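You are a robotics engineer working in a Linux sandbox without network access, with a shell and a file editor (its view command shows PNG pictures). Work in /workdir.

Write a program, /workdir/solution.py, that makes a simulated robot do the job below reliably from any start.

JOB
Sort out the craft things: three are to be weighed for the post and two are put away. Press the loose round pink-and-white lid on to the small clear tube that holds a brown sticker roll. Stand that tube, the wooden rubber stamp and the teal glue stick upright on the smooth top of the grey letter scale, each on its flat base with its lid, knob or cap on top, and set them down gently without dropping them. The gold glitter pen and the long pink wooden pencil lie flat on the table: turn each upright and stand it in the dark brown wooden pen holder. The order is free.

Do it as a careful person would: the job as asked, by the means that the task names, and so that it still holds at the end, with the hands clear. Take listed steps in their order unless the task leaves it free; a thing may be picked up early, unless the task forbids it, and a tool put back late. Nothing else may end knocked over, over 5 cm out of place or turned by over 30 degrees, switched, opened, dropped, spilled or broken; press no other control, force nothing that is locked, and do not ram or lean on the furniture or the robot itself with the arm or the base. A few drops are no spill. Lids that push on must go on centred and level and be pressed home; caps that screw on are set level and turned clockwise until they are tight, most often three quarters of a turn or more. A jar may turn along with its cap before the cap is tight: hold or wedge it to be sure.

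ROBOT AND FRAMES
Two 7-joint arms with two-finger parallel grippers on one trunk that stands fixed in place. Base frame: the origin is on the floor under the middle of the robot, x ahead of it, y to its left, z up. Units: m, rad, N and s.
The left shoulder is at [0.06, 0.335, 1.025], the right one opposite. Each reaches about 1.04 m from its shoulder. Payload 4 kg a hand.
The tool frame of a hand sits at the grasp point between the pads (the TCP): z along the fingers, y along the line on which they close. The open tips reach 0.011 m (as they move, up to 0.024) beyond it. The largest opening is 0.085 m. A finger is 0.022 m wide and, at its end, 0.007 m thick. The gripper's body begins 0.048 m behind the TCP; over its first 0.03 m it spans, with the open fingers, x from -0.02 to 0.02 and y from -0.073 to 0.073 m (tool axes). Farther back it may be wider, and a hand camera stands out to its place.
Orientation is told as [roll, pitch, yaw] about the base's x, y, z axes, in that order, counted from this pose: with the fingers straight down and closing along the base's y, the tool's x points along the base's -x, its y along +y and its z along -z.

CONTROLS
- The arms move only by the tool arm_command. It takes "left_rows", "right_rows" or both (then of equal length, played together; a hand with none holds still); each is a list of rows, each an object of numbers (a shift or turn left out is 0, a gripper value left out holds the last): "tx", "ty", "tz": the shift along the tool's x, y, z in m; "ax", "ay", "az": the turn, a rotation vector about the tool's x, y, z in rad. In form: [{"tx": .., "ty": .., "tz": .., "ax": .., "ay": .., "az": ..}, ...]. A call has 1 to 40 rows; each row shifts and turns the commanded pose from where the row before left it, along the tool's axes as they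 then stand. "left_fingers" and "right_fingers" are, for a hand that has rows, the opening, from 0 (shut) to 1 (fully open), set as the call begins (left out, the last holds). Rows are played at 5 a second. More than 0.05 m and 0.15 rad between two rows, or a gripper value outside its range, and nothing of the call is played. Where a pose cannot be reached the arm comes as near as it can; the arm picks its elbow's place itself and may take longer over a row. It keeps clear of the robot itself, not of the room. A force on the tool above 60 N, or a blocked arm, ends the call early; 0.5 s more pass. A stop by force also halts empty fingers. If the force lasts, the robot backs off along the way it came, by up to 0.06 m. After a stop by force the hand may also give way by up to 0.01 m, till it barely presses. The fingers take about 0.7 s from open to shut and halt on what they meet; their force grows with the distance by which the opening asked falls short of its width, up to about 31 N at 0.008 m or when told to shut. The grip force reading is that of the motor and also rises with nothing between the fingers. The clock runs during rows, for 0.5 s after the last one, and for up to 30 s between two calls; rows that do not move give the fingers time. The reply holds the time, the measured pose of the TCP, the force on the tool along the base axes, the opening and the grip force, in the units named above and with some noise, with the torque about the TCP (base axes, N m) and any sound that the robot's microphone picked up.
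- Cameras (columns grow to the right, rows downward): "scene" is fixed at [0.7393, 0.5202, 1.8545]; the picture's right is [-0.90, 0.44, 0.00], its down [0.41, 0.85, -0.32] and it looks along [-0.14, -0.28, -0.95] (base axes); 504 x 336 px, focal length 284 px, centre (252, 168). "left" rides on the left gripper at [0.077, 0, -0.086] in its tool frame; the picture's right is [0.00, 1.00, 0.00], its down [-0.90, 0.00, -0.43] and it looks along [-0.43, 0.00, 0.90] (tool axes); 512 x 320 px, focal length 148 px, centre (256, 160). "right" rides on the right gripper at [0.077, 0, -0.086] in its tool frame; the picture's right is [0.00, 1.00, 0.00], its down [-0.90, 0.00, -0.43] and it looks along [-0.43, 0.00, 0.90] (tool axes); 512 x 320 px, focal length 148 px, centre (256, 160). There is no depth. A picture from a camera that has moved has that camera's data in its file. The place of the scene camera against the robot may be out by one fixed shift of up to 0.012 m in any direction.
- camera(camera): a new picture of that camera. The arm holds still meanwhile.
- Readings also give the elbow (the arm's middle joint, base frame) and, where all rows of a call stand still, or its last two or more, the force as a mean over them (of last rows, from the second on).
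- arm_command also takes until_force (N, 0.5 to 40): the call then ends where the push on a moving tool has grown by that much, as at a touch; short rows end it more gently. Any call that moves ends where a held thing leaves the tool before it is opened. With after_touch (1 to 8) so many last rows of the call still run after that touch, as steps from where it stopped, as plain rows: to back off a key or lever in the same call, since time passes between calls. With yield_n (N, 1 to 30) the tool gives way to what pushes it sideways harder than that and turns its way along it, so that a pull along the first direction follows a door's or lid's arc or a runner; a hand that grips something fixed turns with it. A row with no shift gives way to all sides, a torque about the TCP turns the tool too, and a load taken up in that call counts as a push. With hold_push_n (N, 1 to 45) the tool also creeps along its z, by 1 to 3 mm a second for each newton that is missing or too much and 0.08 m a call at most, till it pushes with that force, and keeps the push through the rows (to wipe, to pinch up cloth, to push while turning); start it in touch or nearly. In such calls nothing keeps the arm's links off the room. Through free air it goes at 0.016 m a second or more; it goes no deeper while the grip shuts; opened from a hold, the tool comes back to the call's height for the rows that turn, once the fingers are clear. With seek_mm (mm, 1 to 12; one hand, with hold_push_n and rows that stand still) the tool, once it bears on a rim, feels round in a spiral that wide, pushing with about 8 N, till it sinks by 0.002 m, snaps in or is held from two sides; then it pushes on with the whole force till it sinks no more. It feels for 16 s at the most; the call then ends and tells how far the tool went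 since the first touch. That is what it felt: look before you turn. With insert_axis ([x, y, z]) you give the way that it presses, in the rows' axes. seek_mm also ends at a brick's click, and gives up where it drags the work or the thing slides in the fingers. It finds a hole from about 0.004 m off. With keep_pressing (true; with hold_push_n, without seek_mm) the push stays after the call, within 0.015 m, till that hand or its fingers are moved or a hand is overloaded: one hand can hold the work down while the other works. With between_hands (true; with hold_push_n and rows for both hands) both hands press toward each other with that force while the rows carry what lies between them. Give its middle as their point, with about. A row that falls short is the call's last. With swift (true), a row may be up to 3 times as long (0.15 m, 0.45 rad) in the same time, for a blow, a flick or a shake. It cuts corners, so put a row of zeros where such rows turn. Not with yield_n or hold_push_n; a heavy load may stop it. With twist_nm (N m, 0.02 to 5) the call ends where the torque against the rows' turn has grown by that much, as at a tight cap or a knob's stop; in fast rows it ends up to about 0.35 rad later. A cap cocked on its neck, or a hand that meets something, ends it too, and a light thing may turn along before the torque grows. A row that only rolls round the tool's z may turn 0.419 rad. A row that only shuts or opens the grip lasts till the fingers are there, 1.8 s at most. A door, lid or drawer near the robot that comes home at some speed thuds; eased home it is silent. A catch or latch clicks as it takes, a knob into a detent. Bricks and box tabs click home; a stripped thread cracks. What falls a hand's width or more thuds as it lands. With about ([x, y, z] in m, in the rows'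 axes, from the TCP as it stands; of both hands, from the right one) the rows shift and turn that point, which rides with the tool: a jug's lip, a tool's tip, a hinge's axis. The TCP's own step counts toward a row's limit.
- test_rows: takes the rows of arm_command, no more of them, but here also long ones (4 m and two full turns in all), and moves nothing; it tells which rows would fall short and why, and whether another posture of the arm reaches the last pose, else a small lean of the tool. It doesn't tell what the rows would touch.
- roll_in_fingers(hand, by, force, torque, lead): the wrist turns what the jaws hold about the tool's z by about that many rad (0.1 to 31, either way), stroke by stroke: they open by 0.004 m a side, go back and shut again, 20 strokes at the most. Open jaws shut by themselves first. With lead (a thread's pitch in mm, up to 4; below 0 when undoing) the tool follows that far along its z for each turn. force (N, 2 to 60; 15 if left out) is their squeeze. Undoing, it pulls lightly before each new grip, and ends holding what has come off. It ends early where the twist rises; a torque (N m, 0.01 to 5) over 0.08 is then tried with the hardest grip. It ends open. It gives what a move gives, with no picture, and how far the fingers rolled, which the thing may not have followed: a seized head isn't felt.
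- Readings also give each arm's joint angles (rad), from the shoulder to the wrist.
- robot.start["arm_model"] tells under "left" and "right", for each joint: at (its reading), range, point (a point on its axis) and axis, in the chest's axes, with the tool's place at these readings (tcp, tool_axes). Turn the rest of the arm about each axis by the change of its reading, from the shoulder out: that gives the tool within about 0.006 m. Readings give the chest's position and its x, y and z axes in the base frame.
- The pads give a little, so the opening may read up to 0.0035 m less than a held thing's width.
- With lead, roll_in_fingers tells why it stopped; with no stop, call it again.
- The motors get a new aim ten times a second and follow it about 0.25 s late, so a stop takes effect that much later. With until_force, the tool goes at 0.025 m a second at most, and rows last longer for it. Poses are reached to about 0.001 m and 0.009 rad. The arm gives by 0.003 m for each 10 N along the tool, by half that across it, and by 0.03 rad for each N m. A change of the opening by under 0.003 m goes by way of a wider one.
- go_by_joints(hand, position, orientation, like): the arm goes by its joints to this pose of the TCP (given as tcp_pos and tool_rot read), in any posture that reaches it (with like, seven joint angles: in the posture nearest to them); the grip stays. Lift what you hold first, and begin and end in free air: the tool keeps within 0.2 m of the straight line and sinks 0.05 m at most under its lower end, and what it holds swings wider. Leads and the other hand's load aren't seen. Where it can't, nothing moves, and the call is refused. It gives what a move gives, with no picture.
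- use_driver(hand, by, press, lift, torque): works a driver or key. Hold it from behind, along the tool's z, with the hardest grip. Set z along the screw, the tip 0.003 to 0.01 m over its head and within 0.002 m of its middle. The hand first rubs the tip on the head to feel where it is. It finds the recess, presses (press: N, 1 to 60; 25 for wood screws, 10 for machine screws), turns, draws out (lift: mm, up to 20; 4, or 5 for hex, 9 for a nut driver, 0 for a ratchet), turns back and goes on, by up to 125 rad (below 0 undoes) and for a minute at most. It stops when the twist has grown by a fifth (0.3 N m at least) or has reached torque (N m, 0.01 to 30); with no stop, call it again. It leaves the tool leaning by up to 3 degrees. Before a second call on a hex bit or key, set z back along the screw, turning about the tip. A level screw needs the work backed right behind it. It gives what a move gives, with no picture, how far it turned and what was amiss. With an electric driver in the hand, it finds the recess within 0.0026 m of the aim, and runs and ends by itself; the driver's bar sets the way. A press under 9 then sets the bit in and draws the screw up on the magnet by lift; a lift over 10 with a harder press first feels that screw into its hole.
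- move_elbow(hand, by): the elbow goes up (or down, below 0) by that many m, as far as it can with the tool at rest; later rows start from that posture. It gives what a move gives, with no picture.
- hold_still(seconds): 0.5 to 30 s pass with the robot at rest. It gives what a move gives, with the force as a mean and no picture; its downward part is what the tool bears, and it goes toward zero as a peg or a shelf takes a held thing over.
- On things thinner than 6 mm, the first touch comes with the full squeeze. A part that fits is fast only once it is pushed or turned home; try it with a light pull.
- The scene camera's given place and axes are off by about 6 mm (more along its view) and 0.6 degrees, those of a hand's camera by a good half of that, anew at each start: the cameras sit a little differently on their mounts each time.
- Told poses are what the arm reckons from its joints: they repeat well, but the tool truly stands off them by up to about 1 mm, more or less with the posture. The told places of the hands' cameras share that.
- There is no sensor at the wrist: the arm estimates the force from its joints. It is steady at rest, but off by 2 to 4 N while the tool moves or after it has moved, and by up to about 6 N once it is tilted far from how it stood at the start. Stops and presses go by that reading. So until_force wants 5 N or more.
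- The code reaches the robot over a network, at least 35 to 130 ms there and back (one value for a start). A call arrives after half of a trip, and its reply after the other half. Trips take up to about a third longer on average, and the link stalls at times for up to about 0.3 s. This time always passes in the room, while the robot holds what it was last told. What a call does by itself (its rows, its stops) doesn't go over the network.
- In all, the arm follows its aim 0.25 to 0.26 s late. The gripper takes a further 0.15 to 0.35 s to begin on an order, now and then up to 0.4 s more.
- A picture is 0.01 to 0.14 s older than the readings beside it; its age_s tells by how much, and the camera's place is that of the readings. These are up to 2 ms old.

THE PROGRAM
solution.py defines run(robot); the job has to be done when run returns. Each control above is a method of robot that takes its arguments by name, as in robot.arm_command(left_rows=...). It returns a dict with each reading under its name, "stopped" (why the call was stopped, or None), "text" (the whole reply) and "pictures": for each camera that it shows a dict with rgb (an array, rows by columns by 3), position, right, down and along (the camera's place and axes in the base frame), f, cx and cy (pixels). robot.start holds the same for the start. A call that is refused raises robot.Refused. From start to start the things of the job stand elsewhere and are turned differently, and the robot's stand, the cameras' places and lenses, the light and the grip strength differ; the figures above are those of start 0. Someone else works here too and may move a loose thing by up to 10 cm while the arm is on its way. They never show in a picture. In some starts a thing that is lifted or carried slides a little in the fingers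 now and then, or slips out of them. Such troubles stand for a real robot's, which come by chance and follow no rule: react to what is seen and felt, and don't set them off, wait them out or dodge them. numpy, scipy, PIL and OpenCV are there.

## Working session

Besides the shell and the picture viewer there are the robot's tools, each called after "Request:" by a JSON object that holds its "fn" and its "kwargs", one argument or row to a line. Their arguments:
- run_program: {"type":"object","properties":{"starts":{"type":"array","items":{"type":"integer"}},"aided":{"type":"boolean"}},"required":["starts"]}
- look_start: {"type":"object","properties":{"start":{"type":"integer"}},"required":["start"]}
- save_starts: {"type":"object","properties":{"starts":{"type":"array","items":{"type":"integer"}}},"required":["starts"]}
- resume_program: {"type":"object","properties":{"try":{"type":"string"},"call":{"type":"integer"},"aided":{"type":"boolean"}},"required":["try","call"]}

Start 0 reads:
time_s: 0.0
left_tcp_pos: [0.5001, 0.2125, 1.0431]
left_tool_rot: [0.0, 0.0, 0.0]
left_wrist_force: [0.0, 0.0, 0.0]
left_wrist_torque: [0.0, 0.0, 0.0]
left_finger_gap: 0.0851
left_grasp_force: 0.0
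left_joint angles: [-0.089, 0.412, -0.529, 1.407, 0.206, 1.377, 2.698]
left_elbow: [0.224, 0.3511, 1.4119]
right_tcp_pos: [0.4312, -0.1596, 1.0861]
right_tool_rot: [0.0, 0.0, 0.0]
right_wrist_force: [0.0, 0.0, 0.0]
right_wrist_torque: [0.0, 0.0, 0.0]
right_finger_gap: 0.0851
right_grasp_force: 0.1
right_joint angles: [-0.131, 0.319, -0.782, 1.443, 0.225, 1.47, 2.492]
right_elbow: [0.1862, -0.3541, 1.4259]
chest position: [0.0, 0.0001, 1.0248]
chest axes: [[1.0, 0.0, 0.0], [0.0, 1.0, 0.0], [0.0, 0.0, 1.0]]
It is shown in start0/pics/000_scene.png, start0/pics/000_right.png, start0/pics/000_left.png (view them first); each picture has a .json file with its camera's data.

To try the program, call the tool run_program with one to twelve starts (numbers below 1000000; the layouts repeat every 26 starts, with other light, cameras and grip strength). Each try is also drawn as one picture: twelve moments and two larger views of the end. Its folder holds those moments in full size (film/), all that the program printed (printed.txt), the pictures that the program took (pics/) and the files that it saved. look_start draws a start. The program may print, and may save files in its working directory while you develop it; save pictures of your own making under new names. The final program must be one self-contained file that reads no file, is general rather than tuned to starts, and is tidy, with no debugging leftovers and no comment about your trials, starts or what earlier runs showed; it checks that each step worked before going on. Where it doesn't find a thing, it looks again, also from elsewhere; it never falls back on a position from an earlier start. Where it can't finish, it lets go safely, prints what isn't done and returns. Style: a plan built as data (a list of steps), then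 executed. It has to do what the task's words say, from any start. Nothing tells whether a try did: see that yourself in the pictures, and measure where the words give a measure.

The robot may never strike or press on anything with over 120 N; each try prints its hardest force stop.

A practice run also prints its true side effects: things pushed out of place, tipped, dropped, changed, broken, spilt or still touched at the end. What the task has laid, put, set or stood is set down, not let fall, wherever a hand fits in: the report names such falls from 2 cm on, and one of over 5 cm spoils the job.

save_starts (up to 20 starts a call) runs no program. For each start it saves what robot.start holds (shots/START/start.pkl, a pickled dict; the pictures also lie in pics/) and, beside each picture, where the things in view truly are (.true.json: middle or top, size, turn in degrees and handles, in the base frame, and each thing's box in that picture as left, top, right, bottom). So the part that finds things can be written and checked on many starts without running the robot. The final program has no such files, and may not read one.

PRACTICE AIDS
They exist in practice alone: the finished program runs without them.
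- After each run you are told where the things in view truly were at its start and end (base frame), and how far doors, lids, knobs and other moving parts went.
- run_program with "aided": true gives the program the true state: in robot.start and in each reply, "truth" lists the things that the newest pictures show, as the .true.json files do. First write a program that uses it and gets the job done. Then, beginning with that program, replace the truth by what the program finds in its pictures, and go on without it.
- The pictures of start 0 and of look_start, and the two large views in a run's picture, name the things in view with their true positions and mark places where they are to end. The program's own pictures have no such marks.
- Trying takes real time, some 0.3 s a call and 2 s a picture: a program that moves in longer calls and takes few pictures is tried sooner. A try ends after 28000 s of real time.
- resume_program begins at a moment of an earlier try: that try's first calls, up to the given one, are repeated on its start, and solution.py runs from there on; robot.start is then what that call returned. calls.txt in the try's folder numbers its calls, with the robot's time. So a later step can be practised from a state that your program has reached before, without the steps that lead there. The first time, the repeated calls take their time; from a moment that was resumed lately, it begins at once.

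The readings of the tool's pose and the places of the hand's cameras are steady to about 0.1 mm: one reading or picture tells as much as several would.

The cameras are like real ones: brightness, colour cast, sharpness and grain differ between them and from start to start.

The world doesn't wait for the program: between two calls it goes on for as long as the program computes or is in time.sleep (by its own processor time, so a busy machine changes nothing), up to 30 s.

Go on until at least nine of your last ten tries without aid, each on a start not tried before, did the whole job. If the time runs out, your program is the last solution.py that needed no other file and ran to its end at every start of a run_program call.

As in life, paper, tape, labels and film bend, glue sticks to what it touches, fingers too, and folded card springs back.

```bash
cd /workdir; ls -laR . | head -50; for f in start0/pics/*.json; do echo $f; cat $f; echo; done; nproc; free -g; python3 -c "import numpy, scipy, cv2, PIL; print(numpy.__version__, scipy.__version__, cv2.__version__, PIL.__version__)"; python3 --version; pip list 2>/dev/null
```

```text
.:
total 16
drwxr-xr-x  4 agent agent 4096 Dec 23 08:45 .
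drwxr-xr-x 22 root  root  4096 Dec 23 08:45 ..
drwxr-xr-x  2 agent agent 4096 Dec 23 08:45 pics
drwxr-xr-x  3 agent agent 4096 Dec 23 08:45 start0

./pics:
total 8
drwxr-xr-x 2 agent agent 4096 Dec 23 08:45 .
drwxr-xr-x 4 agent agent 4096 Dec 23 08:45 ..

./start0:
total 12
drwxr-xr-x 3 agent agent 4096 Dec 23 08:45 .
drwxr-xr-x 4 agent agent 4096 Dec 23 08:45 ..
drwxr-xr-x 2 agent agent 4096 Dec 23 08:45 pics

./start0/pics:
total 832
drwxr-xr-x 2 agent agent   4096 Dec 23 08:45 .
drwxr-xr-x 3 agent agent   4096 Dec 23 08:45 ..
-rw-r--r-- 1 agent agent    192 Jan  1  1970 000_left.json
-rw-r--r-- 1 agent agent 271358 Jan  1  1970 000_left.png
-rw-r--r-- 1 agent agent    195 Jan  1  1970 000_right.json
-rw-r--r-- 1 agent agent 231432 Jan  1  1970 000_right.png
-rw-r--r-- 1 agent agent    197 Jan  1  1970 000_scene.json
-rw-r--r-- 1 agent agent 321960 Jan  1  1970 000_scene.png
start0/pics/000_left.json
{"position": [0.4236, 0.2128, 1.1296], "right": [-0.0009, 1.0, 0.0006], "down": [0.903, 0.0006, 0.4297], "along": [0.4297, 0.001, -0.903], "f": 148.1, "cx": 256.0, "cy": 160.0, "age_s": 0.034}
start0/pics/000_right.json
{"position": [0.354, -0.1586, 1.1718], "right": [0.0002, 1.0, 0.0013], "down": [0.9026, -0.0008, 0.4304], "along": [0.4304, 0.0011, -0.9026], "f": 148.1, "cx": 256.0, "cy": 160.0, "age_s": 0.047}
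start0/pics/000_scene.json
{"position": [0.7393, 0.5202, 1.8545], "right": [-0.8993, 0.4372, 0.0], "down": [0.4149, 0.8534, -0.3154], "along": [-0.1379, -0.2837, -0.949], "f": 283.7, "cx": 252.0, "cy": 168.0, "age_s": 0.123}
2
               total        used        free      shared  buff/cache   available
Mem:               3           0           3           0           0           3
Swap:              0           0           0
2.3.5 1.16.1 4.12.0 12.3.0
Python 3.13.15
```

View /workdir/start0/pics/000_scene.png

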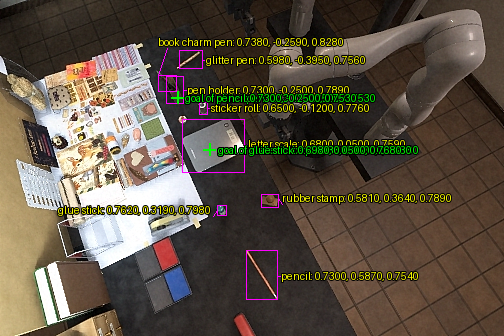

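View /workdir/start0/pics/000_left.png

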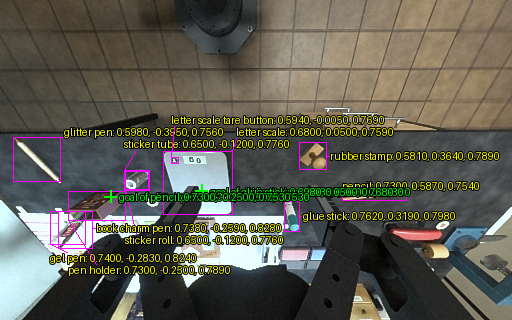

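View /workdir/start0/pics/000_right.png

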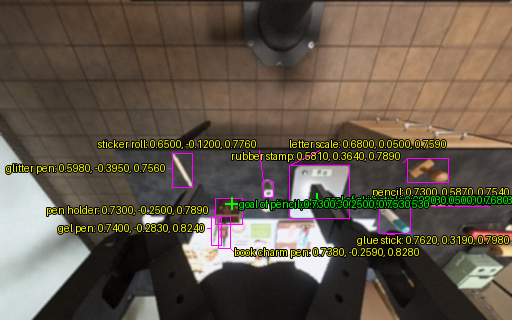

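Request:
{"fn": "save_starts", "kwargs": {
  "starts": [0,1,2,3,4,5,6,7,8,9,10,11,12,13,14,15,16,17,18,19]
}}

```text
shots/0: start.pkl, pics/000_scene.true.json, pics/000_right.true.json, pics/000_left.true.json
shots/1: start.pkl, pics/000_scene.true.json, pics/000_right.true.json, pics/000_left.true.json
shots/2: start.pkl, pics/000_scene.true.json, pics/000_right.true.json, pics/000_left.true.json
shots/3: start.pkl, pics/000_scene.true.json, pics/000_right.true.json, pics/000_left.true.json
shots/4: start.pkl, pics/000_scene.true.json, pics/000_right.true.json, pics/000_left.true.json
shots/5: start.pkl, pics/000_scene.true.json, pics/000_right.true.json, pics/000_left.true.json
shots/6: start.pkl, pics/000_scene.true.json, pics/000_right.true.json, pics/000_left.true.json
shots/7: start.pkl, pics/000_scene.true.json, pics/000_right.true.json, pics/000_left.true.json
shots/8: start.pkl, pics/000_scene.true.json, pics/000_right.true.json, pics/000_left.true.json
shots/9: start.pkl, pics/000_scene.true.json, pics/000_right.true.json, pics/000_left.true.json
shots/10: start.pkl, pics/000_scene.true.json, pics/000_right.true.json, pics/000_left.true.json
shots/11: start.pkl, pics/000_scene.true.json, pics/000_right.true.json, pics/000_left.true.json
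shots/12: start.pkl, pics/000_scene.true.json, pics/000_right.true.json, pics/000_left.true.json
shots/13: start.pkl, pics/000_scene.true.json, pics/000_right.true.json, pics/000_left.true.json
shots/14: start.pkl, pics/000_scene.true.json, pics/000_right.true.json, pics/000_left.true.json
shots/15: start.pkl, pics/000_scene.true.json, pics/000_right.true.json, pics/000_left.true.json
shots/16: start.pkl, pics/000_scene.true.json, pics/000_right.true.json, pics/000_left.true.json
shots/17: start.pkl, pics/000_scene.true.json, pics/000_right.true.json, pics/000_left.true.json
shots/18: start.pkl, pics/000_scene.true.json, pics/000_right.true.json, pics/000_left.true.json
shots/19: start.pkl, pics/000_scene.true.json, pics/000_right.true.json, pics/000_left.true.json
```

Request:
{"fn": "save_starts", "kwargs": {
  "starts": [20,21,22,23,24,25]
}}

```text
shots/20: start.pkl, pics/000_scene.true.json, pics/000_right.true.json, pics/000_left.true.json
shots/21: start.pkl, pics/000_scene.true.json, pics/000_right.true.json, pics/000_left.true.json
shots/22: start.pkl, pics/000_scene.true.json, pics/000_right.true.json, pics/000_left.true.json
shots/23: start.pkl, pics/000_scene.true.json, pics/000_right.true.json, pics/000_left.true.json
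shots/24: start.pkl, pics/000_scene.true.json, pics/000_right.true.json, pics/000_left.true.json
shots/25: start.pkl, pics/000_scene.true.json, pics/000_right.true.json, pics/000_left.true.json
```

```bash
cd /workdir; ls -R shots/0; cat shots/0/pics/000_scene.true.json; echo; cat shots/0/pics/000_left.true.json; echo; python3 -c "
import pickle
d=pickle.load(open('shots/0/start.pkl','rb'))
for k,v in d.items():
    if k=='pictures':
        for c,p in v.items(): print(c,{a:(b.shape if a=='rgb' else b) for a,b in p.items()})
    else: print(k,':',v)
"
```

```text
shots/0:
pics
start.pkl

shots/0/pics:
000_left.json
000_left.png
000_left.true.json
000_right.json
000_right.png
000_right.true.json
000_scene.json
000_scene.png
000_scene.true.json
{"time_s": 0.0, "things": [{"name": "sticker tube", "centre": [0.65, -0.12, 0.776], "size": [0.033, 0.033, 0.052], "yaw": -90.0, "tilt": 0, "foot_top_z": [0.75, 0.802]}, {"name": "rubber stamp", "centre": [0.581, 0.364, 0.789], "size": [0.062, 0.03, 0.078], "yaw": -35.0, "tilt": 0, "foot_top_z": [0.75, 0.828], "box": [261, 194, 278, 207]}, {"name": "letter scale pan", "top": [0.698, 0.05, 0.768], "size": [0.146, 0.14], "yaw": -90.0}, {"name": "glue stick", "centre": [0.762, 0.319, 0.798], "size": [0.025, 0.024, 0.097], "yaw": 81.0, "tilt": 0, "foot_top_z": [0.75, 0.847], "box": [217, 205, 226, 215]}, {"name": "glitter pen", "centre": [0.598, -0.395, 0.756], "size": [0.137, 0.011, 0.012], "yaw": -165.0, "tilt": 0, "foot_top_z": [0.75, 0.762], "box": [179, 50, 202, 68]}, {"name": "pen holder", "top": [0.73, -0.25, 0.753], "size": [0.072, 0.032], "yaw": -90.0}, {"name": "pencil", "centre": [0.73, 0.587, 0.754], "size": [0.194, 0.007, 0.008], "yaw": -83.0, "tilt": 0, "foot_top_z": [0.75, 0.758], "box": [246, 250, 277, 299]}, {"name":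 "letter scale tare button", "centre": [0.594, -0.005, 0.769], "handles": [[0.594, -0.005, 0.771]], "moves": "slides", "axis": [0.0, 0.0, -1.0], "now": -0.0, "shut_open": [0.0, 0.002]}, {"name": "letter scale", "centre": [0.68, 0.05, 0.759], "size": [0.17, 0.22, 0.018], "yaw": -90.0, "tilt": 0, "foot_top_z": [0.75, 0.768], "box": [182, 119, 244, 172]}, {"name": "sticker roll", "centre": [0.65, -0.12, 0.776], "size": [0.027, 0.028, 0.049], "yaw": -90.0, "tilt": 0, "foot_top_z": [0.751, 0.8], "box": [199, 102, 207, 114]}, {"name": "book charm pen", "centre": [0.738, -0.259, 0.828], "size": [0.152, 0.024, 0.015], "yaw": -160.0, "tilt": 74, "foot_top_z": [0.752, 0.904], "box": [158, 75, 176, 91]}, {"name": "gel pen", "centre": [0.74, -0.283, 0.824], "size": [0.146, 0.013, 0.009], "yaw": 170.0, "tilt": 74, "foot_top_z": [0.752, 0.895]}, {"name": "pen holder", "centre": [0.73, -0.25, 0.789], "size": [0.078, 0.038, 0.079], "yaw": -90.0, "tilt": 0, "foot_top_z": [0.75, 0.829], "box": [166, 76, 183, 103]}]}
{"time_s": 0.0, "things": [{"name": "sticker tube", "centre": [0.65, -0.12, 0.776], "size": [0.033, 0.033, 0.052], "yaw": -90.0, "tilt": 0, "foot_top_z": [0.75, 0.802], "box": [124, 170, 149, 190]}, {"name": "rubber stamp", "centre": [0.581, 0.364, 0.789], "size": [0.062, 0.03, 0.078], "yaw": -35.0, "tilt": 0, "foot_top_z": [0.75, 0.828], "box": [299, 142, 326, 169]}, {"name": "letter scale pan", "top": [0.698, 0.05, 0.768], "size": [0.146, 0.14], "yaw": -90.0}, {"name": "glue stick", "centre": [0.762, 0.319, 0.798], "size": [0.025, 0.024, 0.097], "yaw": 81.0, "tilt": 0, "foot_top_z": [0.75, 0.847], "box": [284, 201, 299, 231]}, {"name": "glitter pen", "centre": [0.598, -0.395, 0.756], "size": [0.137, 0.011, 0.012], "yaw": -165.0, "tilt": 0, "foot_top_z": [0.75, 0.762], "box":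 [13, 137, 60, 181]}, {"name": "pen holder", "top": [0.73, -0.25, 0.753], "size": [0.072, 0.032], "yaw": -90.0}, {"name": "pencil", "centre": [0.73, 0.587, 0.754], "size": [0.194, 0.007, 0.008], "yaw": -83.0, "tilt": 0, "foot_top_z": [0.75, 0.758], "box": [342, 192, 406, 200]}, {"name": "letter scale tare button", "centre": [0.594, -0.005, 0.769], "handles": [[0.594, -0.005, 0.771]], "moves": "slides", "axis": [0.0, 0.0, -1.0], "now": -0.0, "shut_open": [0.0, 0.002], "box": [171, 157, 178, 163]}, {"name": "letter scale", "centre": [0.68, 0.05, 0.759], "size": [0.17, 0.22, 0.018], "yaw": -90.0, "tilt": 0, "foot_top_z": [0.75, 0.768], "box": [163, 151, 232, 214]}, {"name": "sticker roll", "centre": [0.65, -0.12, 0.776], "size": [0.027, 0.028, 0.049], "yaw": -90.0, "tilt": 0, "foot_top_z": [0.751, 0.8], "box": [125, 171, 148, 189]}, {"name": "book charm pen", "centre": [0.738, -0.259, 0.828], "size": [0.152, 0.024, 0.015], "yaw": -160.0, "tilt": 74, "foot_top_z": [0.752, 0.904], "box": [58, 211, 92, 248]}, {"name": "gel pen", "centre": [0.74, -0.283, 0.824], "size": [0.146, 0.013, 0.009], "yaw": 170.0, "tilt": 74, "foot_top_z": [0.752, 0.895], "box": [50, 211, 85, 244]}, {"name": "pen holder", "centre": [0.73, -0.25, 0.789], "size": [0.078, 0.038, 0.079], "yaw": -90.0, "tilt": 0, "foot_top_z": [0.75, 0.829], "box": [68, 191, 125, 220]}]}
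stopped : None
text : time_s: 0.0
left_tcp_pos: [0.5001, 0.2125, 1.0431]
left_tool_rot: [0.0, 0.0, 0.0]
left_wrist_force: [0.0, 0.0, 0.0]
left_wrist_torque: [0.0, 0.0, 0.0]
left_finger_gap: 0.0851
left_grasp_force: 0.0
left_joint angles: [-0.089, 0.412, -0.529, 1.407, 0.206, 1.377, 2.698]
left_elbow: [0.224, 0.3511, 1.4119]
right_tcp_pos: [0.4312, -0.1596, 1.0861]
right_tool_rot: [0.0, 0.0, 0.0]
right_wrist_force: [0.0, 0.0, 0.0]
right_wrist_torque: [0.0, 0.0, 0.0]
right_finger_gap: 0.0851
right_grasp_force: 0.1
right_joint angles: [-0.131, 0.319, -0.782, 1.443, 0.225, 1.47, 2.492]
right_elbow: [0.1862, -0.3541, 1.4259]
chest position: [0.0, 0.0001, 1.0248]
chest axes: [[1.0, 0.0, 0.0], [0.0, 1.0, 0.0], [0.0, 0.0, 1.0]]
time_s : 0.0
left_tcp_pos : [0.5001, 0.2125, 1.0431]
left_tool_rot : [0.0, 0.0, 0.0]
left_wrist_force : [0.0, 0.0, 0.0]
left_wrist_torque : [0.0, 0.0, 0.0]
left_finger_gap : 0.0851
left_grasp_force : 0.0
left_joint angles : [-0.089, 0.412, -0.529, 1.407, 0.206, 1.377, 2.698]
left_elbow : [0.224, 0.3511, 1.4119]
right_tcp_pos : [0.4312, -0.1596, 1.0861]
right_tool_rot : [0.0, 0.0, 0.0]
right_wrist_force : [0.0, 0.0, 0.0]
right_wrist_torque : [0.0, 0.0, 0.0]
right_finger_gap : 0.0851
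right_grasp_force : 0.1
right_joint angles : [-0.131, 0.319, -0.782, 1.443, 0.225, 1.47, 2.492]
right_elbow : [0.1862, -0.3541, 1.4259]
chest position : [0.0, 0.0001, 1.0248]
chest axes : [[1.0, 0.0, 0.0], [0.0, 1.0, 0.0], [0.0, 0.0, 1.0]]
scene {'position': array([0.7393, 0.5202, 1.8545]), 'right': array([-0.8993,  0.4372,  0.    ]), 'down': array([ 0.4149,  0.8534, -0.3154]), 'along': array([-0.1379, -0.2837, -0.949 ]), 'f': 283.7, 'cx': 252.0, 'cy': 168.0, 'age_s': 0.123, 'rgb': (336, 504, 3)}
right {'position': array([ 0.354 , -0.1586,  1.1718]), 'right': array([2.0e-04, 1.0e+00, 1.3e-03]), 'down': array([ 9.026e-01, -8.000e-04,  4.304e-01]), 'along': array([ 0.4304,  0.0011, -0.9026]), 'f': 148.1, 'cx': 256.0, 'cy': 160.0, 'age_s': 0.047, 'rgb': (320, 512, 3)}
left {'position': array([0.4236, 0.2128, 1.1296]), 'right': array([-9.e-04,  1.e+00,  6.e-04]), 'down': array([9.030e-01, 6.000e-04, 4.297e-01]), 'along': array([ 0.4297,  0.001 , -0.903 ]), 'f': 148.1, 'cx': 256.0, 'cy': 160.0, 'age_s': 0.034, 'rgb': (320, 512, 3)}
arm_model : {'left': {'at': [-0.08849, 0.41155, -0.52849, 1.40761, 0.2063, 1.37776, 2.69793], 'range': [[-3.05433, 3.05433], [-2.19911, 2.19911], [-3.05433, 3.05433], [0.03491, 2.53073], [-3.05433, 3.05433], [-2.04204, 2.04204], [-3.05433, 3.05433]], 'point': [[0.06, 0.33, -0.1284], [0.0595, 0.3354, 0.0], [0.1428, 0.3491, 0.1928], [0.2242, 0.3508, 0.3869], [0.4065, 0.2573, 0.3482], [0.5003, 0.2126, 0.3279], [0.5002, 0.2123, 0.1604]], 'axis': [[0.0, 0.0, -1.0], [-0.0883, 0.9961, 0.0], [0.3984, 0.0353, 0.9165], [0.3841, 0.901, -0.2017], [0.8866, -0.4209, -0.1919], [0.4288, 0.9034, -0.0006], [-0.0003, -0.0006, -1.0]], 'slides': [False, False, False, False, False, False, False], 'tcp': [0.5002, 0.2123, 0.0184], 'tool_axes': [[-1.0, -0.0004, 0.0003], [-0.0004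, 1.0, -0.0006], [-0.0003, -0.0006, -1.0]]}, 'right': {'at': [-0.13073, 0.31922, -0.78243, 1.44269, 0.22445, 1.47027, 2.4925], 'range': [[-3.05433, 3.05433], [-2.19911, 2.19911], [-3.05433, 3.05433], [0.03491, 2.53073], [-3.05433, 3.05433], [-2.04204, 2.04204], [-3.05433, 3.05433]], 'point': [[0.06, -0.33, -0.1284], [0.0593, -0.3353, 0.0], [0.1239, -0.3503, 0.1997], [0.1858, -0.3538, 0.4009], [0.3474, -0.2235, 0.3816], [0.4313, -0.1597, 0.371], [0.4314, -0.1595, 0.2036]], 'axis': [[0.0, 0.0, 1.0], [0.1303, 0.9915, 0.0], [-0.3112, 0.0409, -0.9495], [-0.5712, 0.7904, 0.2213], [-0.7931, -0.601, 0.0996], [-0.604, 0.797, -0.0001], [-0.0007, -0.0004, 1.0]], 'slides': [False, False, False, False, False, False, False], 'tcp': [0.4315, -0.1595, 0.0615], 'tool_axes': [[-1.0, 0.0006, -0.0007], [0.0006, 1.0, 0.0004], [0.0007, 0.0004, -1.0]]}}
```

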